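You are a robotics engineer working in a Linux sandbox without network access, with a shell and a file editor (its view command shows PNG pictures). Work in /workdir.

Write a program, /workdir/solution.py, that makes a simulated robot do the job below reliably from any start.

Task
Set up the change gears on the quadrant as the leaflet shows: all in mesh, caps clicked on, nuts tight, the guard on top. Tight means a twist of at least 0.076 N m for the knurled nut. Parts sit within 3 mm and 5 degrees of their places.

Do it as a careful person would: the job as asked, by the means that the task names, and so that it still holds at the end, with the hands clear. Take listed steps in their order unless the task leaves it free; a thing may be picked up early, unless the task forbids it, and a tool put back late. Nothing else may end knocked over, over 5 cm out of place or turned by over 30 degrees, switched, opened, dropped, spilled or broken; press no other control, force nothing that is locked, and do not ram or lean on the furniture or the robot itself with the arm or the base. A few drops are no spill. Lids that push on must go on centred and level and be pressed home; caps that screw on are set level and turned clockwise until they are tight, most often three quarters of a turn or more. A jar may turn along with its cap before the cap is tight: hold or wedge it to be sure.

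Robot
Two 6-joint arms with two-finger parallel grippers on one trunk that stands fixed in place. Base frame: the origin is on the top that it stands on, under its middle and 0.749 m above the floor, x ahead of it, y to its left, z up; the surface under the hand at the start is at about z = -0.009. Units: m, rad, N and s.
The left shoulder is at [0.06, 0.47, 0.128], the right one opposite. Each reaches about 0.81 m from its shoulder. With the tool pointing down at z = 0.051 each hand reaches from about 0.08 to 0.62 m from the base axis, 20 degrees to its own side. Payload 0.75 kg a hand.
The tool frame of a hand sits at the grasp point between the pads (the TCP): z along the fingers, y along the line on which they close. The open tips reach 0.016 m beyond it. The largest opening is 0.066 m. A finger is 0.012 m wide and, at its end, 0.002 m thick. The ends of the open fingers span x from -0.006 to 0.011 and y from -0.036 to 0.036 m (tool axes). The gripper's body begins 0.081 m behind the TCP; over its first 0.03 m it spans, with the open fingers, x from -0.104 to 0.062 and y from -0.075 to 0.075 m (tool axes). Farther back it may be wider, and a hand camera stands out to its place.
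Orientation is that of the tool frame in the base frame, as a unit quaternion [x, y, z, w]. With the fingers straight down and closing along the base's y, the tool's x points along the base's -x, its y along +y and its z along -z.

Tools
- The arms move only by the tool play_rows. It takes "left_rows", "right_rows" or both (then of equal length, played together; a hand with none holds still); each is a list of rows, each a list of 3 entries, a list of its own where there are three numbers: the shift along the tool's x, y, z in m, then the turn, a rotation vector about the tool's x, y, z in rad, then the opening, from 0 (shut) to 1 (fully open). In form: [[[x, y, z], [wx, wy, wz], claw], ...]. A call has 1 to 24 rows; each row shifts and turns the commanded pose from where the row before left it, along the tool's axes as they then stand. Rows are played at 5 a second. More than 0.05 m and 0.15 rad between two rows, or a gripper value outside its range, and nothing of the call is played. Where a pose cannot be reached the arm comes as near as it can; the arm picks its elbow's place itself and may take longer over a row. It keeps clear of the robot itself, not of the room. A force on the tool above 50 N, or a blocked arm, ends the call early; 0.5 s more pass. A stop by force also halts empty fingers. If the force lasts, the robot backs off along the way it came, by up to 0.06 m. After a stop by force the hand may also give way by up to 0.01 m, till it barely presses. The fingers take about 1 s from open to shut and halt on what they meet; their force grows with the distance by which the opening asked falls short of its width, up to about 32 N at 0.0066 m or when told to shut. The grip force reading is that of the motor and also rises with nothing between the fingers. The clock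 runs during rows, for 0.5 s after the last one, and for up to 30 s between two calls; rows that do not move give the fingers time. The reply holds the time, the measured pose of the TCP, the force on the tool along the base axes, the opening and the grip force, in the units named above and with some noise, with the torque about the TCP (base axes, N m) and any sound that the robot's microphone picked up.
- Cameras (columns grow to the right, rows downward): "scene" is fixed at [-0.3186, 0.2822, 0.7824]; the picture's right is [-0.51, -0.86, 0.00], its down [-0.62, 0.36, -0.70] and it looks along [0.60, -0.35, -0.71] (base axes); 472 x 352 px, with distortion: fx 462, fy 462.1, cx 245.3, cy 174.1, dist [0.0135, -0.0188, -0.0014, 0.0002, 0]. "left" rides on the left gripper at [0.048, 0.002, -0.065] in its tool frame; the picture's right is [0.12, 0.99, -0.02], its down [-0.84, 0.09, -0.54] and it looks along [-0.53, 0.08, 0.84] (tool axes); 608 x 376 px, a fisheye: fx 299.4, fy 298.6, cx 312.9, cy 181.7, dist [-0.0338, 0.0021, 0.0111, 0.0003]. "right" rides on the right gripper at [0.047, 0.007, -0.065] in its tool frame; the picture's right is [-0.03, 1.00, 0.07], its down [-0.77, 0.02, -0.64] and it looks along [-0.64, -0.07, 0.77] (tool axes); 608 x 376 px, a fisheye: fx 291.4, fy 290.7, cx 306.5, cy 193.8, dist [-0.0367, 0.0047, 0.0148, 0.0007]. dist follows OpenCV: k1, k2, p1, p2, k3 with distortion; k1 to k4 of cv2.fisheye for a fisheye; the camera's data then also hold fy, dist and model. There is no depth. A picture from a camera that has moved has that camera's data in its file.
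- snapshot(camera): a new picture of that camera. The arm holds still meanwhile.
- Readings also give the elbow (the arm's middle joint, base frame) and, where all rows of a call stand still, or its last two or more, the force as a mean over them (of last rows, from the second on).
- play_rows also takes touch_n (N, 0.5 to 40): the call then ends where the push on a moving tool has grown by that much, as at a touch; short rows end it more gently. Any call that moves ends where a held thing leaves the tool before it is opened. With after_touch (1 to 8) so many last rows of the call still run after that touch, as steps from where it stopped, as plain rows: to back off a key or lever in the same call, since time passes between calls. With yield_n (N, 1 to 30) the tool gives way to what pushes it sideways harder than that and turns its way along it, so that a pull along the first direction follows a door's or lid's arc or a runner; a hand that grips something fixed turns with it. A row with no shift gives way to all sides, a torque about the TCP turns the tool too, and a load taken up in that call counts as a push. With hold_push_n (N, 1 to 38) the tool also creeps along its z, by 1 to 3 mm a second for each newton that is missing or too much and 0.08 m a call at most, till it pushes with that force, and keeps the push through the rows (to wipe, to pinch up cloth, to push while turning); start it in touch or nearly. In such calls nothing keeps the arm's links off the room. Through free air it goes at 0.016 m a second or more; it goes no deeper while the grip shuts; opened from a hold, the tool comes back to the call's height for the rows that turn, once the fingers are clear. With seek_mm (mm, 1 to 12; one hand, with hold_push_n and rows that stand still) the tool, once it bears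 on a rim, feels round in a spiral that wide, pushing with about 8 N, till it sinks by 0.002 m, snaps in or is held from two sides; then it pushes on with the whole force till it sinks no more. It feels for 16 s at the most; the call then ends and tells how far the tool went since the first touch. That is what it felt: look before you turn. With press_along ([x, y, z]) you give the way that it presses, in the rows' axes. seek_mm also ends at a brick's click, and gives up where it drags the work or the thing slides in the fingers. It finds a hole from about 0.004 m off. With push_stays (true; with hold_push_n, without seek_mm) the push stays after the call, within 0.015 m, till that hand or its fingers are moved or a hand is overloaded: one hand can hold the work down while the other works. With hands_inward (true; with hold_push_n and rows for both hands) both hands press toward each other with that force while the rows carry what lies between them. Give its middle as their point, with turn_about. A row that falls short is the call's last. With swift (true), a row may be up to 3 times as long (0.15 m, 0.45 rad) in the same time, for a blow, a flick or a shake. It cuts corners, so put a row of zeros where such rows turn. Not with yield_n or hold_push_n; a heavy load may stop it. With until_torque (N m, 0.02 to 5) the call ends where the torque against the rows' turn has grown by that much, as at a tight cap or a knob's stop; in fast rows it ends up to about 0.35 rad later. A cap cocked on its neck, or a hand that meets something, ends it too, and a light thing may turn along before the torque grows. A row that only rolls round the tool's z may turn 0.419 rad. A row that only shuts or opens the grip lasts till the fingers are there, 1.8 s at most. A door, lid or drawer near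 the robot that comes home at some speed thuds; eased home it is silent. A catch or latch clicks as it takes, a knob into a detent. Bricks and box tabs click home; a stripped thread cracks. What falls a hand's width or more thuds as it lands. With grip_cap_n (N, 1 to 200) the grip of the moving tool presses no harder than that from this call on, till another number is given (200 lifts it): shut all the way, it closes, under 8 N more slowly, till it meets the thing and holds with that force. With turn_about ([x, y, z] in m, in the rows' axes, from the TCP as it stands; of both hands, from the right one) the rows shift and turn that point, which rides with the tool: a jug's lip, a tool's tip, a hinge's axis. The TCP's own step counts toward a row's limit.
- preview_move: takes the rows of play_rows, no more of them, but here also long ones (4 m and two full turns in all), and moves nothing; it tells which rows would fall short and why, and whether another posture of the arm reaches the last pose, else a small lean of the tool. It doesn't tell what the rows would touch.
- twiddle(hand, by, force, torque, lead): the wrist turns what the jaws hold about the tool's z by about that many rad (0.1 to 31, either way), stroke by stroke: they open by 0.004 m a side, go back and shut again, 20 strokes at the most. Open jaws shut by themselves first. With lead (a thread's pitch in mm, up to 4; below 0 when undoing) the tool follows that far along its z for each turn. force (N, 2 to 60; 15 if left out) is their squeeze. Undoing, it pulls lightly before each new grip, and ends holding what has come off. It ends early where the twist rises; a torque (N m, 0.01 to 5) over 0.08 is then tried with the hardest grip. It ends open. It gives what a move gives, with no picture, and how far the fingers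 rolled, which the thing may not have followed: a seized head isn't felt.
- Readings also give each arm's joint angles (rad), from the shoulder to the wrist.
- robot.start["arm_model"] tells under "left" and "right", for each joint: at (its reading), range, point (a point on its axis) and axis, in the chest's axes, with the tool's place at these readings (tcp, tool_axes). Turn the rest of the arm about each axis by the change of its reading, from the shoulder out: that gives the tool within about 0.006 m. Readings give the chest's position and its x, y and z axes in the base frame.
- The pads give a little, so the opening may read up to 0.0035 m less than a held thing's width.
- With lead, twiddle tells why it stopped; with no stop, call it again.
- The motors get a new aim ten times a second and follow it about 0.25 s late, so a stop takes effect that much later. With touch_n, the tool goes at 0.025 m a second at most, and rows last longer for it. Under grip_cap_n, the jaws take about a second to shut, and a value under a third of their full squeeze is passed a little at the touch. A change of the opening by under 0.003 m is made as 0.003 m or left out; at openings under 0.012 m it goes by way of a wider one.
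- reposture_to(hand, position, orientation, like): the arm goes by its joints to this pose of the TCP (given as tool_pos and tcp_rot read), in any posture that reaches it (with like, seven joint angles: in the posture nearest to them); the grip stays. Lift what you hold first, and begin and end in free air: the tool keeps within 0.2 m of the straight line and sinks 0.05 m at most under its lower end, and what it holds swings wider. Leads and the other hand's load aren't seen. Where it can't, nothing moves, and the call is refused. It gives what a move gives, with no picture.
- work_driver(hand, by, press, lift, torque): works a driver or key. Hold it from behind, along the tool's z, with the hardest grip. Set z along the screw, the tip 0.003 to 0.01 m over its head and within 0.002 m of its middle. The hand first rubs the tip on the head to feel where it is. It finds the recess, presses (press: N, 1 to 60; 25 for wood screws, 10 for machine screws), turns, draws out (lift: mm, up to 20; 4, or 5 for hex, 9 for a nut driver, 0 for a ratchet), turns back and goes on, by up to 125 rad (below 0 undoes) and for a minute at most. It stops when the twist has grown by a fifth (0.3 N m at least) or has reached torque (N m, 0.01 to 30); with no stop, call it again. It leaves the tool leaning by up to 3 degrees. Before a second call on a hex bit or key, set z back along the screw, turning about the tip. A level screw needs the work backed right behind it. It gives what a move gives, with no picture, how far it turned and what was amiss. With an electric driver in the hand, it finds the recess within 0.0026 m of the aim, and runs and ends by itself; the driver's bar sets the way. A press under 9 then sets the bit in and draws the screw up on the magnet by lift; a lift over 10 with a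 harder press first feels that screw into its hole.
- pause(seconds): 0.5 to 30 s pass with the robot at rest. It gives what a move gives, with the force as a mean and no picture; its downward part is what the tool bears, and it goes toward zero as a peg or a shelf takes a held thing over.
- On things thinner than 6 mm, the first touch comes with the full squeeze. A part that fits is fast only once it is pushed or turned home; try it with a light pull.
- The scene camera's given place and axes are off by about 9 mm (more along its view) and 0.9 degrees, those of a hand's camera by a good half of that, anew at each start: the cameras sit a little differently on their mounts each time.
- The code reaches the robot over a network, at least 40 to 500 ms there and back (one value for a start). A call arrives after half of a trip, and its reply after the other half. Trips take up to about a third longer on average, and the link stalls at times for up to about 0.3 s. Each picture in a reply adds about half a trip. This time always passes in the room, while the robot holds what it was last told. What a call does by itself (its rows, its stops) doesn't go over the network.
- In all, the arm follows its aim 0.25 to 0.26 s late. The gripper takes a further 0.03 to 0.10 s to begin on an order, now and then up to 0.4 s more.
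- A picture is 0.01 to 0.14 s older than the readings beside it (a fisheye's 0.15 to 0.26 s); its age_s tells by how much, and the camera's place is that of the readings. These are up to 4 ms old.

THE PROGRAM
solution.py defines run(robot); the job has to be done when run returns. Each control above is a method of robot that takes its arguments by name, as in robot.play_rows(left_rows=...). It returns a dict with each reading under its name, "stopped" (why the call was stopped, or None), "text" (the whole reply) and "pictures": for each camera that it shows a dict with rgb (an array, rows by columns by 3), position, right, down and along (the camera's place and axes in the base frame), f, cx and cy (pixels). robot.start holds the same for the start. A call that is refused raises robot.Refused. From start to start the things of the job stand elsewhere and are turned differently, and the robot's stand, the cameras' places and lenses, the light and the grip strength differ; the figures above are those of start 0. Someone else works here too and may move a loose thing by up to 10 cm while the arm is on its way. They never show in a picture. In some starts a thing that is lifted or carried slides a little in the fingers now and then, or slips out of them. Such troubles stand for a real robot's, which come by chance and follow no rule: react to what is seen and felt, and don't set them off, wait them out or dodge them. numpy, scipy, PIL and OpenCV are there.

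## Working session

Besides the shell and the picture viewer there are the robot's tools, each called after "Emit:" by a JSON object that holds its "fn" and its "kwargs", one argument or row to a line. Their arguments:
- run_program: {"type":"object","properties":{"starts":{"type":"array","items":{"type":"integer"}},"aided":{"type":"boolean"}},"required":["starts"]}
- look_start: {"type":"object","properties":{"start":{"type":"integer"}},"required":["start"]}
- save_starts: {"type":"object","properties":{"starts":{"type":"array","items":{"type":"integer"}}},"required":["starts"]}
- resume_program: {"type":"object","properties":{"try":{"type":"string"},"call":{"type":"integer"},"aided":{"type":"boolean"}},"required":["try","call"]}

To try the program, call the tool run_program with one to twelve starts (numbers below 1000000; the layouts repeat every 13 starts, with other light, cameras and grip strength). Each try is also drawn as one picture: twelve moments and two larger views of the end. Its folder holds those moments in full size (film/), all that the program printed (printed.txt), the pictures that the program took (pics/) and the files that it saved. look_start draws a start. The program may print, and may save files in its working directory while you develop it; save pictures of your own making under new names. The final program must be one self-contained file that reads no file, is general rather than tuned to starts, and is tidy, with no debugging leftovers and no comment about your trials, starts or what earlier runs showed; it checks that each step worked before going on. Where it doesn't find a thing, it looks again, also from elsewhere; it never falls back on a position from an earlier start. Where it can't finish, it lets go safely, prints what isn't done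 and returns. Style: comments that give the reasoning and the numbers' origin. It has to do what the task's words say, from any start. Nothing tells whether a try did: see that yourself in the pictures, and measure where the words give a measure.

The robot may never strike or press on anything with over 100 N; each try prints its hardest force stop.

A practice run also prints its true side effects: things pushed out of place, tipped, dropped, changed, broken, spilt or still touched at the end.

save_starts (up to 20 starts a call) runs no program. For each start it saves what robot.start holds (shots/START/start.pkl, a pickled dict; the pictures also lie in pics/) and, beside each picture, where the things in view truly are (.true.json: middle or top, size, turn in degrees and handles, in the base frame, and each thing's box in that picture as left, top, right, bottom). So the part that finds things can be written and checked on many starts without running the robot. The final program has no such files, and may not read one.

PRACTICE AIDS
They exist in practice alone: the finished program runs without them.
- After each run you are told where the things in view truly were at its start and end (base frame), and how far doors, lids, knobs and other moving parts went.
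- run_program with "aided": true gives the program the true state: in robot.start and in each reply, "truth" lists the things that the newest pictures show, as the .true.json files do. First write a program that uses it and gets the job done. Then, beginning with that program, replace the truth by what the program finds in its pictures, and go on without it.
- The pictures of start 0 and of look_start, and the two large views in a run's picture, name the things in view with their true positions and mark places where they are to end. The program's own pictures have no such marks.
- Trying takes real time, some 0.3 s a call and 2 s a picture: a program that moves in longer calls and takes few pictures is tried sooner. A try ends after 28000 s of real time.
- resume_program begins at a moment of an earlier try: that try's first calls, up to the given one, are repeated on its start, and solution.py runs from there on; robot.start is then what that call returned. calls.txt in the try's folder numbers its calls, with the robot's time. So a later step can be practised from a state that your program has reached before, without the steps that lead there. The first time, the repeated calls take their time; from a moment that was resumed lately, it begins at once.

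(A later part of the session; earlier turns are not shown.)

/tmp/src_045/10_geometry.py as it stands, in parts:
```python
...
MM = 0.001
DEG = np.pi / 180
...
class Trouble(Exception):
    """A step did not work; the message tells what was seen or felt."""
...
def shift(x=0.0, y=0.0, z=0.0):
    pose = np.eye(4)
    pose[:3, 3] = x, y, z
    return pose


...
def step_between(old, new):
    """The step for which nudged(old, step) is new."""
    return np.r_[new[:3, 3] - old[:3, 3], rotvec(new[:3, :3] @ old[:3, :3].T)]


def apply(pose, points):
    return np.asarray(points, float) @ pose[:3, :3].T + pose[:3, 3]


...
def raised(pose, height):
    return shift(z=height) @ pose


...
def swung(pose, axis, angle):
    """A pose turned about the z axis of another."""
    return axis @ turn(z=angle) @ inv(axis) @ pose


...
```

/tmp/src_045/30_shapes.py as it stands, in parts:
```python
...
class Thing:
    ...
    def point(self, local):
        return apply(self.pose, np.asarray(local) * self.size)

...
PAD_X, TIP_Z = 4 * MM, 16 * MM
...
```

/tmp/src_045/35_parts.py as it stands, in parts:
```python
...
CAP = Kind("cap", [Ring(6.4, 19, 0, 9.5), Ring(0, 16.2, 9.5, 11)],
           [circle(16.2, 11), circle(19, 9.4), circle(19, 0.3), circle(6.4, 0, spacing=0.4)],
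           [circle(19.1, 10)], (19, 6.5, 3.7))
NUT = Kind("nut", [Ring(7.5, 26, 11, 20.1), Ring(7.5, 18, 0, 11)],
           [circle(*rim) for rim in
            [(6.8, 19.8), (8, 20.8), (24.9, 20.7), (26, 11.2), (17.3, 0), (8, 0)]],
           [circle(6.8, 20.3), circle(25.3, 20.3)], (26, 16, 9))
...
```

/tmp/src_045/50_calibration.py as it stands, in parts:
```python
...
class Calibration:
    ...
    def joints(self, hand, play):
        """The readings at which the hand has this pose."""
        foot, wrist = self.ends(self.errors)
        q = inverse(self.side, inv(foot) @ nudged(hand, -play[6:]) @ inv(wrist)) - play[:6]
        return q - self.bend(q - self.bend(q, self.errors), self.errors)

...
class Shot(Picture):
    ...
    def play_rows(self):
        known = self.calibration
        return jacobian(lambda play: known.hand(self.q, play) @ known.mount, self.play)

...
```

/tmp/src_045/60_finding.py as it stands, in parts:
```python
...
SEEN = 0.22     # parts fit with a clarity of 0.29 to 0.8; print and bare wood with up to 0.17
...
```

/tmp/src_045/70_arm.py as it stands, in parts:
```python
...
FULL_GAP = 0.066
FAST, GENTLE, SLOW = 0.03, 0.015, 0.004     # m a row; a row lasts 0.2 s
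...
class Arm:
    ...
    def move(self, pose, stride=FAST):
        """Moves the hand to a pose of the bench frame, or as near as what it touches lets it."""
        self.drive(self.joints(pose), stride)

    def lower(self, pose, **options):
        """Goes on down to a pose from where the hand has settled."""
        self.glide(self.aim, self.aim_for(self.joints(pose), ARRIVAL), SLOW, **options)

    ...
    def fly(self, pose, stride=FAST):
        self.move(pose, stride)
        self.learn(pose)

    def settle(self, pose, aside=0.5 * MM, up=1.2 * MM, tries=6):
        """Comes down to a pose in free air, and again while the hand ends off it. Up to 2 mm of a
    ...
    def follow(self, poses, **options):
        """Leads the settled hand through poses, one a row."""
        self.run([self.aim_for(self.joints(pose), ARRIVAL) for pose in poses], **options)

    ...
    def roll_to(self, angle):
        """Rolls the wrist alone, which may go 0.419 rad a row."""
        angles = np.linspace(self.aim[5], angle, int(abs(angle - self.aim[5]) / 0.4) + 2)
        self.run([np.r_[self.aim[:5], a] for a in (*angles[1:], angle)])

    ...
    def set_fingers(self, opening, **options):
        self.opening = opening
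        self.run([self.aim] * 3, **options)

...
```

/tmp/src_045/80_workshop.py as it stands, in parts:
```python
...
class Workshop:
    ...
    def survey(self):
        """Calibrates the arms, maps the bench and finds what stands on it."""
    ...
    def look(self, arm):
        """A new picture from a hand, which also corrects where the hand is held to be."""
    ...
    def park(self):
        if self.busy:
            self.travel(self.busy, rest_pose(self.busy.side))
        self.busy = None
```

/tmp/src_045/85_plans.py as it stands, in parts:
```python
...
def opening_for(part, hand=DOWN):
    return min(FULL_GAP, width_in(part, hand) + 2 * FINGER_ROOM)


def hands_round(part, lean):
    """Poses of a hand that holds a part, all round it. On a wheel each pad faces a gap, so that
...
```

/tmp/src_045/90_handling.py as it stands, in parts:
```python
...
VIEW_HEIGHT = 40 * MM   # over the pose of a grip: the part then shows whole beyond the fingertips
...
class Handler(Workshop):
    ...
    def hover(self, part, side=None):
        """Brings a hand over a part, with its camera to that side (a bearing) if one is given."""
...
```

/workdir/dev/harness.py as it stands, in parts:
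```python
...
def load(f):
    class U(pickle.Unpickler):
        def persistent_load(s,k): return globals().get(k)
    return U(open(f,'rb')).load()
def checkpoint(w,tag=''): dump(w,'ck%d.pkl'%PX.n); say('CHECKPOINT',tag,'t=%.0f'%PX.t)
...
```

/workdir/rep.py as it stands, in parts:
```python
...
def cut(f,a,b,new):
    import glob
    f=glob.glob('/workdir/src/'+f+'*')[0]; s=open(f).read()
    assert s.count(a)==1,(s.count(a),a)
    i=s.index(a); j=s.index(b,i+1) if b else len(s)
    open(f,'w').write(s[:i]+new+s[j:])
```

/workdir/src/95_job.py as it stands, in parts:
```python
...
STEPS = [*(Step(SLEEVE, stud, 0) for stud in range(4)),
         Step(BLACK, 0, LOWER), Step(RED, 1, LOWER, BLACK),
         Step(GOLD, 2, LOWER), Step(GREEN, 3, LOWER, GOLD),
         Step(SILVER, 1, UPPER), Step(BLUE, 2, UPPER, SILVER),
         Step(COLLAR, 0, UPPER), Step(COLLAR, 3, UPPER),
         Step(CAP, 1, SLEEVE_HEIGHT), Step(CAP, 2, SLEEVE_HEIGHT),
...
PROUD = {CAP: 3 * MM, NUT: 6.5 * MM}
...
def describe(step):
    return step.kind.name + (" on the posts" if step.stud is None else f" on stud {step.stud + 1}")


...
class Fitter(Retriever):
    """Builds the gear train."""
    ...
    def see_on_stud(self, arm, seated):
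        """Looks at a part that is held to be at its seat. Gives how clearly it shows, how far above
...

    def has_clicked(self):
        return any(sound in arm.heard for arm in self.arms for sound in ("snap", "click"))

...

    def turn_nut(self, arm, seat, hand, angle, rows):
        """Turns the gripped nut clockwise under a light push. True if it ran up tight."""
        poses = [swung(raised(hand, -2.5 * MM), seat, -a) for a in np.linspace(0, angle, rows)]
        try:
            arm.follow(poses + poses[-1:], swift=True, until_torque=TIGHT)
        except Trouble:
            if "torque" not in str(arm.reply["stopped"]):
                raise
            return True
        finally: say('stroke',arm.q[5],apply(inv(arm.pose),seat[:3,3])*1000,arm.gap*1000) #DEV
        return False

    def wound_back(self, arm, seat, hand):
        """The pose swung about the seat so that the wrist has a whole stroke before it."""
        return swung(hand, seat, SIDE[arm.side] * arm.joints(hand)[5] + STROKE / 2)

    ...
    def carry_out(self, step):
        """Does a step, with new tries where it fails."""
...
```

```bash
cd /workdir && cat pp; ls runs/045_start66/pics | tail -150 | tr '\n' ' ' | cut -c1-600; echo; awk '$1>820 && $1<1020' runs/045_start66/calls.txt | awk '{printf "%s:%.1f:%s ", $1,$2-p,substr($4,1,2); p=$2}' | fold -w 200
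```

```text
#!/usr/bin/env python
# pp RUN START from to [cols] [crop]: contact sheet of a try's own pictures
import sys,glob,cv2,numpy as np
sys.path.insert(0,'/workdir')
from u import *
r,s,a,b=map(int,sys.argv[1:5]); cols=int(sys.argv[5]) if len(sys.argv)>5 else 5; crop=len(sys.argv)>6
F=sorted([(int(f.split('/')[-1].split('_')[0]),f) for f in glob.glob('/workdir/runs/%03d_start%d/pics/*.png'%(r,s))])
ims=[]
for k,f in F:
    if a<=k<=b:
        im=cv2.imread(f)[...,::-1]
        im=np.ascontiguousarray(im[60:300,180:440]) if crop else cv2.resize(im,None,fx=.5,fy=.5,interpolation=cv2.INTER_AREA)
        ims.append(label(im,'%d%s'%(k,f.split('_')[-1][0])))
print(len(ims)); save('a',grid(ims,cols))
519_left.json 519_left.png 534_left.json 534_left.png 538_left.json 538_left.png 549_right.json 549_right.png 550_right.json 550_right.png 559_left.json 559_left.png 561_left.json 561_left.png 566_left.json 566_left.png 570_left.json 570_left.png 578_left.json 578_left.png 594_left.json 594_left.png 599_left.json 599_left.png 608_right.json 608_right.png 617_left.json 617_left.png 619_left.json 619_left.png 625_left.json 625_left.png 628_left.json 628_left.png 635_left.json 635_left.png 657_left.json 657_left.png 661_left.json 661_left.png 670_right.json 670_right.png 671_right.json 671_right.

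821:1256.5:sn 822:2.4:pl 823:0.3:sn 824:1.5:pl 825:1.5:pl 826:1.5:pl 827:1.5:pl 828:0.1:sn 829:1.8:pl 830:2.1:pl 831:0.2:sn 832:0.7:pr 833:1.9:pl 834:4.3:pl 835:2.2:pl 836:1.3:pl 837:2.1:pl 838:0.2:sn
 839:1.7:pl 840:2.1:pl 841:1.8:pl 842:2.3:pl 843:1.1:pl 844:1.1:pl 845:1.2:pl 846:1.1:pl 847:5.1:pl 848:1.3:pl 849:1.1:pl 850:1.2:pl 851:1.1:pl 852:1.1:pl 853:0.1:sn 854:1.7:pl 855:1.5:pl 856:2.1:pl 8
57:0.2:sn 858:1.0:pr 859:0.2:pr 860:2.8:pl 861:2.1:pl 862:0.2:sn 863:0.9:pr 864:0.3:pr 865:2.1:pl 866:4.7:pl 867:2.0:pl 868:0.2:sn 869:1.3:pr 870:0.3:pr 871:2.1:pl 872:5.6:pl 873:2.2:pl 874:2.2:pl 875
:0.1:sn 876:2.3:pl 877:0.2:sn 878:1.5:pl 879:1.5:pl 880:1.3:pl 881:1.1:pl 882:0.2:sn 883:1.8:pl 884:2.1:pl 885:0.2:sn 886:0.7:pr 887:2.1:pl 888:3.2:pl 889:2.1:pl 890:1.3:pl 891:1.5:pl 892:0.2:sn 893:1
.8:pl 894:1.7:pl 895:1.1:pl 896:1.1:pl 897:1.1:pl 898:1.1:pl 899:1.2:pl 900:1.1:pl 901:1.1:pl 902:1.2:pl 903:1.1:pl 904:1.2:pl 905:0.2:sn 906:1.7:pl 907:1.6:pl 908:2.1:pl 909:0.2:sn 910:1.3:pr 911:0.3
:pr 912:4.7:pl 913:2.1:pl 914:0.2:sn 915:2.2:pl 916:0.2:sn 917:1.8:pl 918:1.7:pl 919:1.5:pl 920:1.1:pl 921:0.2:sn 922:1.7:pl 923:2.3:pl 924:0.3:sn 925:0.6:pr 926:2.1:pl 927:2.5:pl 928:1.2:pl 929:1.9:p
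l 930:0.2:sn 931:1.7:pl 932:1.1:pl 933:1.1:pl 934:1.1:pl 935:1.1:pl 936:1.3:pl 937:1.1:pl 938:1.1:pl 939:1.1:pl 940:0.2:sn 941:1.7:pl 942:1.5:pl 943:2.2:pl 944:0.2:sn 945:1.0:pr 946:0.3:pr 947:2.1:pl 
948:2.1:pl 949:2.1:pl 950:0.3:sn 951:2.7:pl 952:1.6:pl 953:1.7:pl 954:2.1:pl 955:0.9:pr 956:0.2:pr 957:2.9:pl 958:2.2:pl 959:0.2:sn 960:2.2:pl 961:0.2:sn 962:1.6:pl 963:1.3:pl 964:1.5:pl 965:1.3:pl 96
6:0.2:sn 967:1.8:pl 968:2.1:pl 969:0.2:sn 970:0.7:pr 971:2.0:pl 972:2.7:pl 973:1.4:pl 974:1.7:pl 975:0.2:sn 976:1.7:pl 977:1.7:pl 978:1.5:pl 979:2.1:pl 980:1.1:pl 981:1.1:pl 982:1.2:pl 983:1.1:pl 984:
1.1:pl 985:1.1:pl 986:1.1:pl 987:1.1:pl 988:0.2:sn 989:1.7:pl 990:1.5:pl 991:2.1:pl 992:0.2:sn 993:0.7:pr 994:0.2:pr 995:2.9:pl 996:2.1:pl 997:0.2:sn 998:2.4:pl 999:0.2:sn 1000:1.5:pl 1001:1.4:pl 1002
:1.7:pl 1003:1.1:pl 1004:0.2:sn 1005:1.7:pl 1006:2.1:pl 1007:0.2:sn 1008:0.8:pr 1009:1.9:pl 1010:5.3:pl 1011:1.5:pl 1012:2.1:pl 1013:0.2:sn 1014:1.8:pl 1015:1.1:pl 1016:1.1:pl 1017:0.2:sn 1018:8.4:pl 
1019:1.3:pl 
```

```bash
cd /workdir && cp solution.py /tmp/final_045.py && cat > solution.py <<'E'
def run(robot):
    s=robot.start
    def caps(r): return [t for t in (r.get('truth') or []) if 'cap' in t['name']]
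    print(s.get('heard'), s['left_wrist_force'], s['right_wrist_force'], caps(s))
    r=robot.snapshot(camera='scene'); print(r.get('heard'),caps(r))
E
```

```text
(no output)
```

Emit:
{"fn": "resume_program", "kwargs": {
  "try": "045_start66",
  "call": 988,
  "aided": true
}}

```text
start 66: the program ran to its end; ended at 1492 s after 1 calls; force stops 0; side effects: train cap1 is still touched; picture: runs/046_start66/film.png
truly, at the start (base frame, m): black change wheel middle [0.336, 0.115, 0.001], turned -55.0 degrees; red change wheel middle [0.049, 0.2, 0.001], turned -119.0 degrees; gold change wheel middle [0.217, 0.301, 0.001], turned -174.0 degrees; green change wheel middle [0.229, 0.095, 0.001], turned 118.0 degrees; silver change wheel middle [0.086, -0.033, 0.001], turned 177.0 degrees; blue change wheel middle [0.119, 0.24, 0.001], turned -176.0 degrees; keyed sleeve middle [0.328, -0.244, 0.007], turned 170.0 degrees; keyed sleeve middle [0.384, -0.327, 0.007], turned 73.0 degrees; keyed sleeve middle [0.253, -0.226, 0.007], turned -88.0 degrees; keyed sleeve middle [0.301, -0.323, 0.007], turned 91.0 degrees; spacing collar middle [0.266, -0.274, 0.001], turned 166.0 degrees; spacing collar middle [0.414, -0.264, 0.001], turned -137.0 degrees; gear guard middle [0.394, -0.034, 0.009], turned -72.0 degrees; knurled nut middle [0.354, -0.483, 0.006], turned -179.0 degrees; retaining cap middle [0.13, 0.013, 0.001], turned -23.0 degrees; knurled nut middle [0.082, -0.158, 0.006], turned 107.0 degrees
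truly, at the end (base frame, m): black change wheel middle [0.222, -0.016, 0.018], turned -97.0 degrees; red change wheel middle [0.247, -0.047, 0.018], turned -117.0 degrees; gold change wheel middle [0.24, -0.088, 0.018], turned -131.0 degrees; green change wheel middle [0.265, -0.12, 0.018], turned -133.0 degrees; silver change wheel middle [0.247, -0.047, 0.028], turned -113.0 degrees; blue change wheel middle [0.24, -0.088, 0.028], turned -129.0 degrees; keyed sleeve middle [0.247, -0.047, 0.021], turned -116.0 degrees; keyed sleeve middle [0.265, -0.12, 0.021], turned -132.0 degrees; keyed sleeve middle [0.222, -0.016, 0.021], turned -98.0 degrees; keyed sleeve middle [0.24, -0.088, 0.021], turned -131.0 degrees; spacing collar middle [0.222, -0.016, 0.028], turned -97.0 degrees; spacing collar middle [0.265, -0.12, 0.028], turned -130.0 degrees; gear guard middle [0.394, -0.034, 0.009], turned -72.0 degrees; knurled nut middle [0.354, -0.483, 0.006], turned -179.0 degrees; retaining cap middle [0.247, -0.047, 0.038], turned -48.0 degrees; knurled nut middle [0.082, -0.158, 0.006], turned 107.0 degrees
None [7.6, 1.1, 1.2] [-0.1, 0.4, 9.4] [{'name': 'retaining cap', 'centre': [0.247, -0.047, 0.038], 'size': [0.018, 0.018, 0.011], 'yaw': -48.0, 'tilt': 0, 'foot_top_z': [0.033, 0.044]}]
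None [{'name': 'retaining cap', 'centre': [0.247, -0.047, 0.038], 'size': [0.018, 0.018, 0.011], 'yaw': -48.0, 'tilt': 0, 'foot_top_z': [0.033, 0.044]}]
```

```bash
cd /workdir; ./pp 45 66 890 1000 6 c
```

```text
18
```

View /workdir/v/a.png

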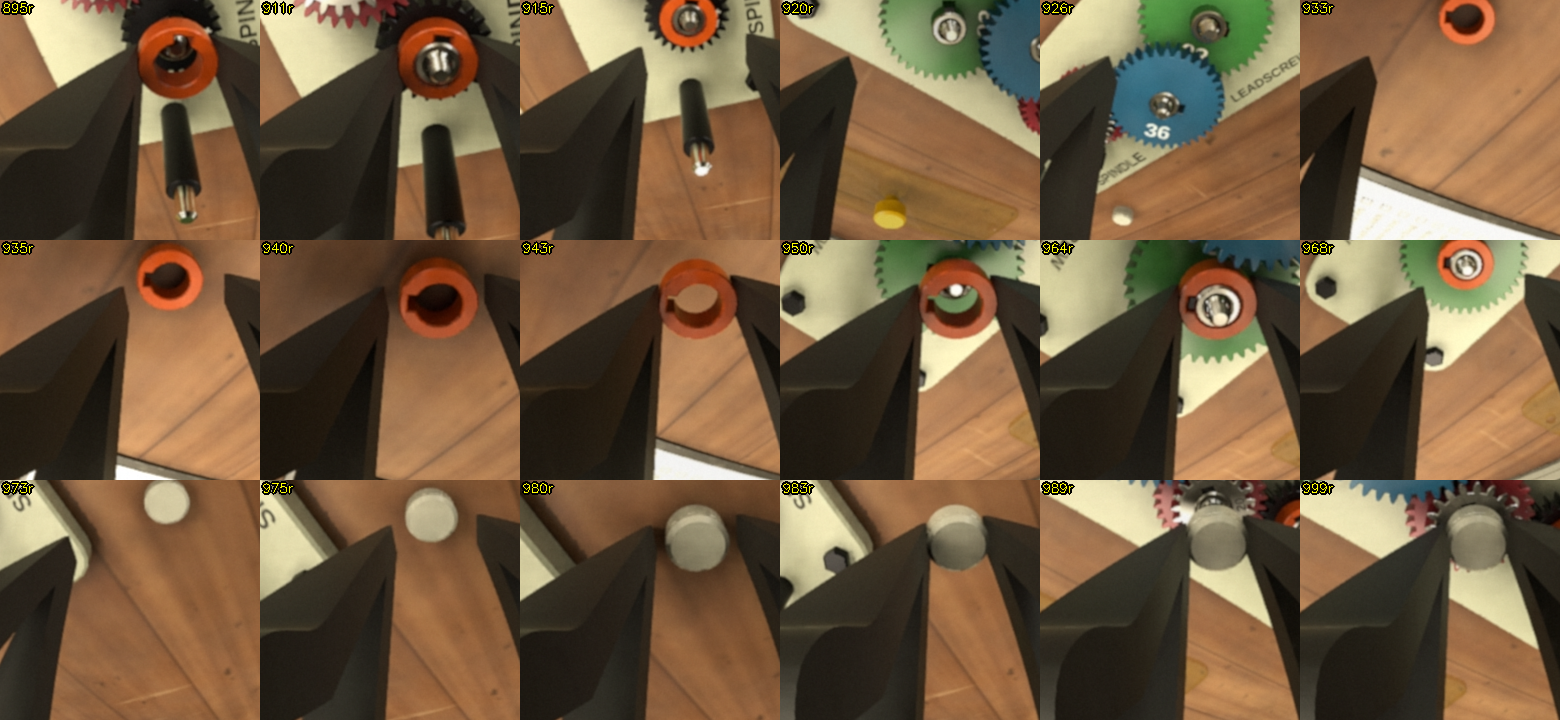

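```bash
cd /workdir && ./pp 45 66 1000 1078 5 c; grep -h "snap\|heard" runs/0[34]*/trace.txt | sed 's/^[0-9]* *//' | cut -c1-120 | sort | uniq -c | sort -rn | head -20
```

```text
15
     34 ! play_rows heard: snap
      3 ! play_rows heard: thud
```

View /workdir/v/a.png

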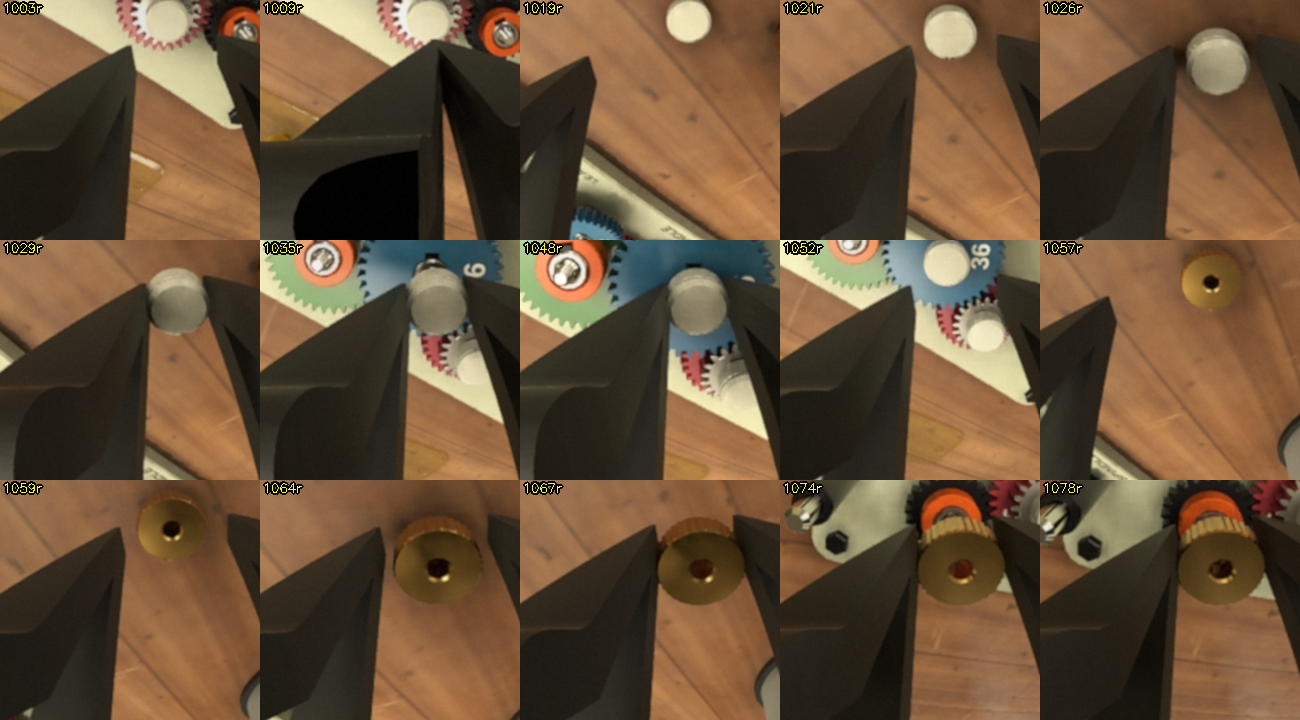

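```bash
cd /workdir && cat > solution.py <<'E'
def run(robot):
    def caps(r): return [(t['centre'],t['foot_top_z'],t['tilt']) for t in (r.get('truth') or []) if 'cap' in t['name']]
    Z=[0,0,0]
    r=robot.play_rows(right_rows=[[Z,Z,0.45]]*3); print(r.get('heard'))
    r=robot.play_rows(right_rows=[[[0,0,-0.01],Z,0.6]]*5); print(r.get('heard'))
    r=robot.snapshot(camera='right'); print(r.get('heard'),caps(r))
E
```

```text
(no output)
```

Emit:
{"fn": "resume_program", "kwargs": {
  "try": "045_start66",
  "call": 988,
  "aided": true
}}

```text
start 66: the program ran to its end; ended at 1495 s after 3 calls; force stops 0; side effects: none; picture: runs/047_start66/film.png
truly, at the start (base frame, m): black change wheel middle [0.336, 0.115, 0.001], turned -55.0 degrees; red change wheel middle [0.049, 0.2, 0.001], turned -119.0 degrees; gold change wheel middle [0.217, 0.301, 0.001], turned -174.0 degrees; green change wheel middle [0.229, 0.095, 0.001], turned 118.0 degrees; silver change wheel middle [0.086, -0.033, 0.001], turned 177.0 degrees; blue change wheel middle [0.119, 0.24, 0.001], turned -176.0 degrees; keyed sleeve middle [0.328, -0.244, 0.007], turned 170.0 degrees; keyed sleeve middle [0.384, -0.327, 0.007], turned 73.0 degrees; keyed sleeve middle [0.253, -0.226, 0.007], turned -88.0 degrees; keyed sleeve middle [0.301, -0.323, 0.007], turned 91.0 degrees; spacing collar middle [0.266, -0.274, 0.001], turned 166.0 degrees; spacing collar middle [0.414, -0.264, 0.001], turned -137.0 degrees; gear guard middle [0.394, -0.034, 0.009], turned -72.0 degrees; knurled nut middle [0.354, -0.483, 0.006], turned -179.0 degrees; retaining cap middle [0.13, 0.013, 0.001], turned -23.0 degrees; knurled nut middle [0.082, -0.158, 0.006], turned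 107.0 degrees
truly, at the end (base frame, m): black change wheel middle [0.222, -0.016, 0.018], turned -97.0 degrees; red change wheel middle [0.247, -0.047, 0.018], turned -118.0 degrees; green change wheel middle [0.265, -0.12, 0.018], turned -133.0 degrees; silver change wheel middle [0.247, -0.047, 0.028], turned -114.0 degrees; blue change wheel middle [0.24, -0.088, 0.028], turned -127.0 degrees; keyed sleeve middle [0.265, -0.12, 0.021], turned -132.0 degrees; keyed sleeve middle [0.222, -0.016, 0.021], turned -98.0 degrees; spacing collar middle [0.222, -0.016, 0.028], turned -97.0 degrees; spacing collar middle [0.265, -0.12, 0.028], turned -130.0 degrees; gear guard middle [0.394, -0.034, 0.009], turned -72.0 degrees; knurled nut middle [0.354, -0.483, 0.006], turned -179.0 degrees; retaining cap middle [0.247, -0.047, 0.038], turned -48.0 degrees; knurled nut middle [0.082, -0.158, 0.006], turned 107.0 degrees; retaining cap middle [0.24, -0.087, 0.04], turned -69.0 degrees; calculator middle [0.363, 0.463, 0.005], turned -75.0 degrees; leaflet middle [0.593, -0.025, 0.127], turned -88.0 degrees
None
None
None [([0.247, -0.047, 0.038], [0.033, 0.044], 0), ([0.24, -0.087, 0.04], [0.034, 0.045], 0)]
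```

```bash
cd /workdir && python - <<'E'
import pickle,glob
for f in sorted(glob.glob('runs/0[2-4]*/log.pkl')):
    try: L=pickle.load(open(f,'rb'))
    except Exception as e: continue
    H=[(n,name[:4],r['heard']) for n,name,kw,r in L if 'heard' in r]
    if H: print(f.split('/')[1],H)
E
```

```text
024_start0 [(1430, 'play', 'snap'), (1477, 'play', 'snap')]
024_start3 [(930, 'play', 'snap'), (989, 'play', 'snap')]
024_start4 [(960, 'play', 'snap'), (1014, 'play', 'snap')]
024_start6 [(440, 'play', 'thud')]
025_start1 [(811, 'play', 'snap'), (860, 'play', 'snap')]
025_start2 [(862, 'play', 'snap'), (919, 'play', 'snap')]
025_start5 [(1101, 'play', 'snap'), (1159, 'play', 'snap')]
025_start8 [(976, 'play', 'snap'), (1017, 'play', 'snap')]
026_start10 [(941, 'play', 'snap'), (982, 'play', 'snap')]
026_start11 [(857, 'play', 'snap'), (907, 'play', 'snap')]
026_start7 [(885, 'play', 'snap'), (939, 'play', 'snap')]
028_start40 [(905, 'play', 'snap'), (969, 'play', 'snap')]
028_start41 [(891, 'play', 'snap'), (949, 'play', 'snap')]
028_start48 [(1144, 'play', 'snap'), (1198, 'play', 'snap')]
028_start51 [(956, 'play', 'snap'), (1046, 'play', 'snap')]
032_start15 [(370, 'play', 'thud'), (1170, 'play', 'snap'), (1381, 'play', 'snap')]
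032_start20 [(1312, 'play', 'snap'), (1385, 'play', 'snap')]
032_start22 [(376, 'play', 'thud')]
036_start26 [(1234, 'play', 'snap'), (1292, 'play', 'snap')]
036_start27 [(1126, 'play', 'snap'), (1179, 'play', 'snap')]
036_start29 [(1330, 'play', 'snap')]
036_start31 [(1413, 'play', 'snap'), (1458, 'play', 'snap')]
036_start37 [(248, 'play', 'thud'), (1262, 'play', 'snap'), (1382, 'play', 'snap')]
037_start29 [(1541, 'play', 'snap')]
040_start103 [(971, 'play', 'snap'), (1055, 'play', 'snap')]
040_start105 [(994, 'play', 'snap'), (1049, 'play', 'snap')]
040_start35 [(999, 'play', 'snap'), (1060, 'play', 'snap')]
040_start52 [(1258, 'play', 'snap'), (1312, 'play', 'snap')]
040_start54 [(934, 'play', 'snap'), (998, 'play', 'snap')]
041_start101 [(995, 'play', 'snap'), (1050, 'play', 'snap')]
041_start109 [(915, 'play', 'snap'), (952, 'play', 'snap')]
041_start111 [(924, 'play', 'snap'), (1000, 'play', 'snap')]
041_start112 [(932, 'play', 'snap'), (969, 'play', 'snap')]
041_start19 [(896, 'play', 'snap'), (953, 'play', 'snap')]
```

```bash
cd /workdir && cat > solution.py <<'E'
def run(robot):
    def caps(r): return [(t['centre'],t['foot_top_z'],t['tilt']) for t in (r.get('truth') or []) if 'cap' in t['name']]
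    Z=[0,0,0]
    print(robot.start['right_tool_pos'],robot.start['right_wrist_force'])
    r=robot.play_rows(right_rows=[[Z,Z,0.45]]*3); print(r.get('heard'),r['right_tool_pos'],r['right_wrist_force'])
    r=robot.play_rows(right_rows=[[[0,0,-0.01],Z,0.45]]*4); print(r.get('heard'))
    r=robot.play_rows(right_rows=[[Z,Z,0]]*3)
    for i in range(22):
        r=robot.play_rows(right_rows=[[[0,0,0.002],Z,0],[Z,Z,0]])
        s=robot.snapshot(camera='scene') if i>8 else {}
        print(i,r.get('heard'),s.get('heard'),r['right_tool_pos'],r['right_wrist_force'][2],caps(s)[1:])
        if r['right_wrist_force'][2]>25: break
    r=robot.play_rows(right_rows=[[[0,0,-0.01],Z,0]]*5); print(r.get('heard'))
    r=robot.snapshot(camera='right'); print(r.get('heard'),caps(r))
E
```

```text
(no output)
```

Emit:
{"fn": "resume_program", "kwargs": {
  "try": "045_start66",
  "call": 988,
  "aided": true
}}

```text
start 66: the program ran to its end; ended at 1524 s after 36 calls; force stops 0; side effects: none; picture: runs/048_start66/film.png
truly, at the start (base frame, m): black change wheel middle [0.336, 0.115, 0.001], turned -55.0 degrees; red change wheel middle [0.049, 0.2, 0.001], turned -119.0 degrees; gold change wheel middle [0.217, 0.301, 0.001], turned -174.0 degrees; green change wheel middle [0.229, 0.095, 0.001], turned 118.0 degrees; silver change wheel middle [0.086, -0.033, 0.001], turned 177.0 degrees; blue change wheel middle [0.119, 0.24, 0.001], turned -176.0 degrees; keyed sleeve middle [0.328, -0.244, 0.007], turned 170.0 degrees; keyed sleeve middle [0.384, -0.327, 0.007], turned 73.0 degrees; keyed sleeve middle [0.253, -0.226, 0.007], turned -88.0 degrees; keyed sleeve middle [0.301, -0.323, 0.007], turned 91.0 degrees; spacing collar middle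 [0.266, -0.274, 0.001], turned 166.0 degrees; spacing collar middle [0.414, -0.264, 0.001], turned -137.0 degrees; gear guard middle [0.394, -0.034, 0.009], turned -72.0 degrees; knurled nut middle [0.354, -0.483, 0.006], turned -179.0 degrees; retaining cap middle [0.13, 0.013, 0.001], turned -23.0 degrees; knurled nut middle [0.082, -0.158, 0.006], turned 107.0 degrees
truly, at the end (base frame, m): green change wheel middle [0.265, -0.12, 0.018], turned -133.0 degrees; silver change wheel middle [0.247, -0.047, 0.028], turned -114.0 degrees; blue change wheel middle [0.24, -0.088, 0.028], turned -128.0 degrees; keyed sleeve middle [0.265, -0.12, 0.021], turned -132.0 degrees; spacing collar middle [0.265, -0.12, 0.028], turned -130.0 degrees; gear guard middle [0.394, -0.034, 0.009], turned -72.0 degrees; knurled nut middle [0.354, -0.483, 0.006], turned -179.0 degrees; knurled nut middle [0.082, -0.158, 0.006], turned 107.0 degrees; retaining cap middle [0.24, -0.088, 0.038], turned -70.0 degrees; calculator middle [0.363, 0.463, 0.005], turned -75.0 degrees; leaflet middle [0.593, -0.025, 0.127], turned -88.0 degrees
[0.2447, -0.0855, 0.0518] [0.5, -0.3, 10.8]
None [0.2452, -0.0865, 0.0493] [0.6, 0.0, 6.4]
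None
0 None None [0.2417, -0.0884, 0.0745] -3.5 []
1 None None [0.2421, -0.0872, 0.0743] -2.7 []
2 None None [0.2424, -0.0862, 0.0743] 0.6 []
3 None None [0.2426, -0.0857, 0.0739] 0.3 []
4 None None [0.2427, -0.0858, 0.073] 1.0 []
5 None None [0.2426, -0.0858, 0.0711] 1.5 []
6 None None [0.2425, -0.0857, 0.0703] 3.0 []
7 None None [0.2427, -0.0852, 0.0698] 2.2 []
8 None None [0.2428, -0.0846, 0.0693] 2.9 []
9 None None [0.2429, -0.0848, 0.0683] 3.6 [([0.24, -0.087, 0.04], [0.034, 0.045], 0)]
10 None None [0.2427, -0.0854, 0.0666] 3.7 [([0.24, -0.087, 0.04], [0.034, 0.045], 0)]
11 None None [0.2426, -0.085, 0.0642] 2.7 [([0.24, -0.087, 0.04], [0.034, 0.045], 0)]
12 None None [0.2423, -0.0853, 0.0619] 4.5 [([0.24, -0.087, 0.04], [0.034, 0.045], 0)]
13 None None [0.2424, -0.0852, 0.0614] 6.6 [([0.24, -0.087, 0.04], [0.034, 0.045], 1)]
14 None None [0.2419, -0.085, 0.0608] 10.3 [([0.24, -0.087, 0.039], [0.033, 0.045], 5)]
15 snap None [0.2418, -0.0852, 0.0603] 14.5 [([0.24, -0.087, 0.038], [0.032, 0.045], 3)]
16 None None [0.2418, -0.0851, 0.0603] 17.3 [([0.24, -0.087, 0.038], [0.032, 0.045], 3)]
17 None None [0.2418, -0.085, 0.0603] 20.1 [([0.24, -0.087, 0.038], [0.032, 0.045], 4)]
18 None None [0.2416, -0.085, 0.0603] 24.0 [([0.24, -0.088, 0.038], [0.032, 0.045], 4)]
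19 None None [0.2417, -0.0848, 0.0603] 27.2 [([0.24, -0.087, 0.038], [0.032, 0.045], 4)]
None
None [([0.24, -0.088, 0.038], [0.033, 0.044], 0)]
```

```bash
cd /workdir && python - <<'E'
import pickle,glob,numpy as np
for f in sorted(glob.glob('runs/04[01]*/log.pkl')):
    L=pickle.load(open(f,'rb'))
    print(f.split('/')[1])
    out=[];last={}
    for n,name,kw,r in L:
        if 'until_torque' in kw:
            side='left' if 'left_rows' in kw else 'right'
            out.append('%s%s(%.2f)'%('P' if len(kw[side+'_rows'])<15 else 's','!' if r['stopped'] else '',r[side+'_torque'][2]))
        elif name=='snapshot' and out:
            for t in r.get('truth') or []:
                if 'nut' in t['name'] and t['centre'][2]>0.035 and t['centre'][2]<0.056:
                    k=round(t['centre'][1]/0.06)
                    v=(t['yaw'],t['centre'][2])
                    if last.get(k)!=v: out.append('[%d:%d,%.0f]'%(k,v[0],v[1]*1000))
                    last[k]=v
    print(' '.join(out))
    C={}
    for n,name,kw,r in L:
        for t in r.get('truth') or []:
            if 'cap' in t['name'] and t['centre'][2]>0.03 and t['centre'][2]<0.05 and n>L[-1][0]-150: C[round(t['centre'][1]/0.004)]=round((t['centre'][2]+sum(t['foot_top_z']))/3*1000,1)
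    print('   caps',C)
E
```

```text
040_start103
s(0.04) [-1:34,54] s(0.09) [-1:97,53] s(0.07) [-1:159,52] s(0.00) [-1:-139,51] s(0.01) [-1:-74,50] s(0.04) [-1:-10,50] s!(-0.09) [-1:87,49] P!(-0.15) [-1:80,49] [-7:-179,49] [-3:12,55] s(0.08) [-3:74,54] s(0.05) [-3:137,53] s(0.01) [-3:-160,52] s(0.05) [-3:-97,51] s(0.01) [-3:-34,50] s(0.08) [-3:30,50] s!(-0.06) [-3:123,49] P!(-0.06) [-3:120,49]
   caps {-30: 43.7, -21: 43.7}
040_start105
s(0.00) [0:-60,49] s(-0.02) [0:2,48] s(-0.01) [0:64,47] s(0.00) [0:128,46] s(0.02) [0:-169,46] s(0.02) [0:-105,45] s(0.02) [0:-43,44] s!(-0.04) [0:67,43] P!(-0.05) [0:54,43] [-8:-179,45] [-2:31,50] s(-0.06) [-2:94,49] s(0.00) [-2:160,48] s(-0.04) [-2:-138,47] s(-0.04) [-2:-76,46] s(-0.02) [-2:-13,46] s(-0.05) [-2:51,45] s(0.00) [-2:115,44] s!(-0.07) [-2:-147,43] P!(-0.12) [-2:-153,43]
   caps {-12: 38.3}
040_start35
s(0.09) [1:-113,44] s(0.04) [1:-50,43] s(0.07) [1:13,42] s(-0.01) [1:75,41] s(0.05) [1:138,41] s(0.00) [1:-158,40] s!(-0.07) [1:-176,40] P!(-0.10) [1:172,40] [-2:107,39] [-1:-85,45] s(0.07) [-1:-23,44] s(0.01) [-1:40,43] s(-0.01) [-1:104,42] s(0.01) [-1:167,41] s(0.10) [-1:-130,41] s(0.04) [-1:-66,40] s!(-0.10) [-1:-83,40] P!(-0.03) [-1:-96,40]
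   caps {-10: 34.7}
040_start52
s(0.00) [0:-127,45] s(0.04) [0:-64,44] s(0.00) [0:-1,44] s(0.00) [0:64,43] s(0.02) [0:127,42] s(0.01) [0:-169,41] s!(-0.11) [0:-72,40] P!(-0.06) [0:-81,40] [-6:-62,41] [-2:132,46] s(0.03) [-2:-166,45] s(0.01) [-2:-103,44] s(-0.01) [-2:-40,44] s(0.03) [-2:23,43] s(-0.03) [-2:85,42] s(0.00) [-2:149,41] s!(-0.07) [-2:-112,40] P!(-0.03) [-2:-120,40]
   caps {-9: 35.3}
040_start54
s(-0.01) [0:124,51] s(0.01) [0:-172,51] s(0.04) [0:-109,50] s(0.06) [0:-46,49] s(0.02) [0:17,48] s(0.01) [0:81,47] s(0.05) [0:143,47] s!(-0.14) [0:9,46] P!(-0.08) [0:1,46] [-6:170,50] [-2:-12,52] s(0.01) [-2:51,51] s(0.03) [-2:113,51] s(0.00) [-2:175,50] s(0.05) [-2:-119,49] s(-0.01) [-2:-55,48] s(0.02) [-2:8,47] s(0.03) [-2:71,47] s!(-0.06) [-2:-60,46] P!(-0.11) [-2:-73,46]
   caps {-10: 41.3}
041_start101
s(0.04) [1:-156,47] s(0.01) [1:-93,46] s(0.03) [1:-26,45] s(-0.01) [1:37,44] s(0.03) [1:100,44] s(0.04) [1:163,43] s(0.00) [1:-135,42] s(0.02) [1:-70,41] s!(-0.07) [1:-140,41] P(0.05) [1:-152,41] s!(-0.10) [1:-141,41] P(0.07) [1:-152,41] s!(-0.03) [1:-145,41] P!(-0.09) [1:-151,41] [-3:41,43] [-1:177,55] [-1:177,48] s(0.02) [-1:-121,47] s(0.01) [-1:-57,46] s(0.03) [-1:7,45] s(-0.01) [-1:69,44] s(-0.01) [-1:131,44] s(0.06) [-1:-166,43] s(-0.01) [-1:-101,42] s(-0.01) [-1:-35,41] s!(-0.12) [-1:-112,41] P!(0.01) [-1:-119,41]
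   caps {2: 36.3}
041_start109
s(-0.03) [2:-164,48] s(-0.02) [2:-102,47] s(-0.05) [2:-39,46] s(0.03) [2:23,46] s(-0.07) [2:86,45] s(-0.02) [2:148,44] s!(0.04) [2:-103,43] P!(-0.03) [2:-119,43] [-5:-30,45] [0:132,55] [0:133,49] s!(-0.06) [0:-155,48] s(0.03) [0:-92,47] s(0.01) [0:-28,46] s(-0.01) [0:36,46] s(0.05) [0:100,45] s(-0.04) [0:165,44] s!(-0.07) [0:-113,43] P!(0.02) [0:-119,43]
   caps {9: 38.3}
041_start111
s(0.02) [2:48,47] s(0.04) [2:113,46] s(-0.03) [2:176,45] s(0.06) [2:-123,44] s(0.05) [2:-59,43] s!(-0.06) [2:108,43] P!(0.00) [2:101,43] [-2:-92,43] [0:41,47] s(0.01) [0:104,47] s(0.01) [0:167,46] s(0.01) [0:-131,45] s(0.06) [0:-68,44] s(0.02) [0:-4,43] s!(-0.02) [0:166,43] P!(0.04) [0:156,43]
   caps {8: 37.7}
041_start112
s!(-0.02) [1:-116,48] s(0.03) [1:-54,47] s(0.05) [1:8,46] s(0.02) [1:71,45] s(0.02) [1:134,45] s(0.03) [1:-164,44] s(0.08) [1:-101,43] s!(0.00) [1:-142,43] P!(0.06) [1:-156,43] [-6:-117,43] [-1:65,48] s(0.05) [-1:128,48] s(0.05) [-1:-166,47] s(0.08) [-1:-103,46] s(0.10) [-1:-40,45] s(0.06) [-1:24,44] s(0.00) [-1:87,43] s!(-0.02) [-1:-175,43] P!(-0.05) [-1:173,43]
   caps {4: 37.7}
041_start19
s(-0.02) [3:-92,45] s(-0.06) [3:-29,44] s(0.04) [3:33,43] s(-0.01) [3:96,43] s(-0.03) [3:160,42] s(-0.01) [3:-137,41] s!(0.00) [3:-35,40] P!(-0.03) [3:-45,40] [-2:-90,40] [1:77,54] [1:77,46] s(0.09) [1:140,45] s(0.01) [1:-157,44] s(0.03) [1:-94,43] s(0.01) [1:-30,43] s(0.03) [1:33,42] s(-0.01) [1:99,41] s!(-0.09) [1:-167,40] P!(0.08) [1:-175,40]
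   caps {21: 35.3}
```

```bash
cd /workdir && cat rep.py && cat > /tmp/e.py <<'E'
from rep import *
import glob
f=glob.glob('src/95*')[0]; s=open(f).read()
a=s.index('    def has_clicked(self):'); b=s.index('    def turn_nut(')
s=s[:a]+'''    def clicks(self):
        return sum(arm.heard.count(sound) for arm in self.arms for sound in ("snap", "click"))

    def press(self, cap):
        """Presses on a cap till it clicks, or harder than any cap needs. The shut fingertips do it,
        as a grip would slide."""
        arm, clicks = self.hover(cap), self.clicks()
        arm.set_fingers(0.0)
        self.look(arm)
        touch = arm.pose
        touch[:3, 3] += cap.point([0, 0, CAP.height]) - apply(touch, [PAD_X, 0, TIP_Z])
        arm.settle(raised(touch, PROUD[CAP] + 4 * MM), 1 * MM, 2 * MM)
        with contextlib.suppress(Trouble):
            # The arm gives about 1.6 N for each millimetre; a cap takes up to 32 N, and the reading
            # holds some friction besides.
            for depth in np.arange(2, 31, 2) * MM:
                arm.lower(raised(touch, -depth))
                say('press',depth*1000,step_between(touch,arm.pose)[:3]*1000,arm.reply[arm.side + "_wrist_force"]) #DEV
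                if self.clicks() > clicks or arm.push > 42:
                    break
        arm.move(raised(touch, 8 * MM), SLOW)
        arm.opening = FULL_GAP
        arm.fly(raised(touch, VIEW_HEIGHT), GENTLE)

    def click_home(self, cap):
        """Presses a cap home, even one that has clicked in the grip: that may have worked it off
        again. It has to be seen down, and to be heard or else to take three full presses."""
        for presses_left in (2, 1, 0):
            self.press(cap)
            clarity, height, _ = self.see_on_stud(self.busy, cap)
            if clarity > SEEN and height < 0.6 * PROUD[CAP] and (self.clicks() or not presses_left):
                return
        raise Trouble("it doesn't click home")

'''+s[b:]
open(f,'w').write(s)
E
PYTHONPATH=. python /tmp/e.py; grep -n "^SEEN" src/*.py
```

```text
def rep(f,*pairs):
    import glob
    f=glob.glob('/workdir/src/'+f+'*')[0]; s=open(f).read()
    for a,b in zip(pairs[::2],pairs[1::2]):
        assert s.count(a)==1,(s.count(a),a)
        s=s.replace(a,b)
    open(f,'w').write(s)
def cut(f,a,b,new):
    import glob
    f=glob.glob('/workdir/src/'+f+'*')[0]; s=open(f).read()
    assert s.count(a)==1,(s.count(a),a)
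    i=s.index(a); j=s.index(b,i+1) if b else len(s)
    open(f,'w').write(s[:i]+new+s[j:])
src/60_finding.py:8:SEEN = 0.22     # parts fit with a clarity of 0.29 to 0.8; print and bare wood with up to 0.17
```

```bash
cd /workdir && cat > /tmp/e.py <<'E'
from rep import *
cut('95','    def click_home(self, cap):','    def turn_nut(','''    def click_home(self, cap):
        """Presses a cap home, even one that has clicked in the grip, as that may not have lasted.
        It should be both heard and seen down; after three presses, one of these signs will do."""
        for _ in range(3):
            self.press(cap)
            clarity, height, _ = self.see_on_stud(self.busy, cap)
            if clarity < SEEN:
                raise Trouble("the cap is no longer on its stud")
            signs = self.clicks() > 0, height < 0.6 * PROUD[CAP]
            if all(signs):
                return
        if not any(signs):
            raise Trouble("the cap doesn't click home")

''')
E
PYTHONPATH=. python /tmp/e.py
cat > dev/nut.py <<'E'
def probe(w,nut):
    arm,seat=w.busy,nut.pose
    def truth():
        PX.snapshot(camera=arm.side)
        T=[t for t in PX.truth if 'nut' in t['name'] and t['centre'][2]>0.03]
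        return [t['yaw'] for t in T]
    arm.opening=opening_for(nut)
    hand=w.wound_back(arm,seat,seat@hands_round(nut,0.0)[0]); hand=swung(hand,seat,-1.5)
    arm.roll_to(arm.joints(hand)[5]); w.see_on_stud(arm,nut)
    grip=hand@shift(x=-3*MM)
    for shut in (0,1):
        arm.settle(grip,1*MM,2*MM); w.see_on_stud(arm,nut); arm.settle(grip,1*MM,2*MM)
        if shut: arm.set_fingers(0.0)
        for a in np.arange(0,31,1.5)*DEG:
            arm.follow([swung(raised(grip,-2.5*MM*shut),seat,-a)]*4)
            say('PROBE',shut,a/DEG,arm.q[5]/DEG,arm.reply[arm.side+'_torque'],truth() if shut else '')
        arm.set_fingers(opening_for(nut)); say('PROBE end',truth())
    arm.fly(raised(arm.pose, VIEW_HEIGHT), GENTLE)
def main(robot,w):
    global W
    W=w=Fitter(robot); w.survey(); w.shots=None; checkpoint(w)
    for step in STEPS:
        say('STEP',describe(step)); w.carry_out(step); checkpoint(w)
        if step.kind is NUT: probe(w,w.fitted[-1])
    w.park(); print('DONE')
E
./mk dev/nut.py
```

```text
(no output)
```

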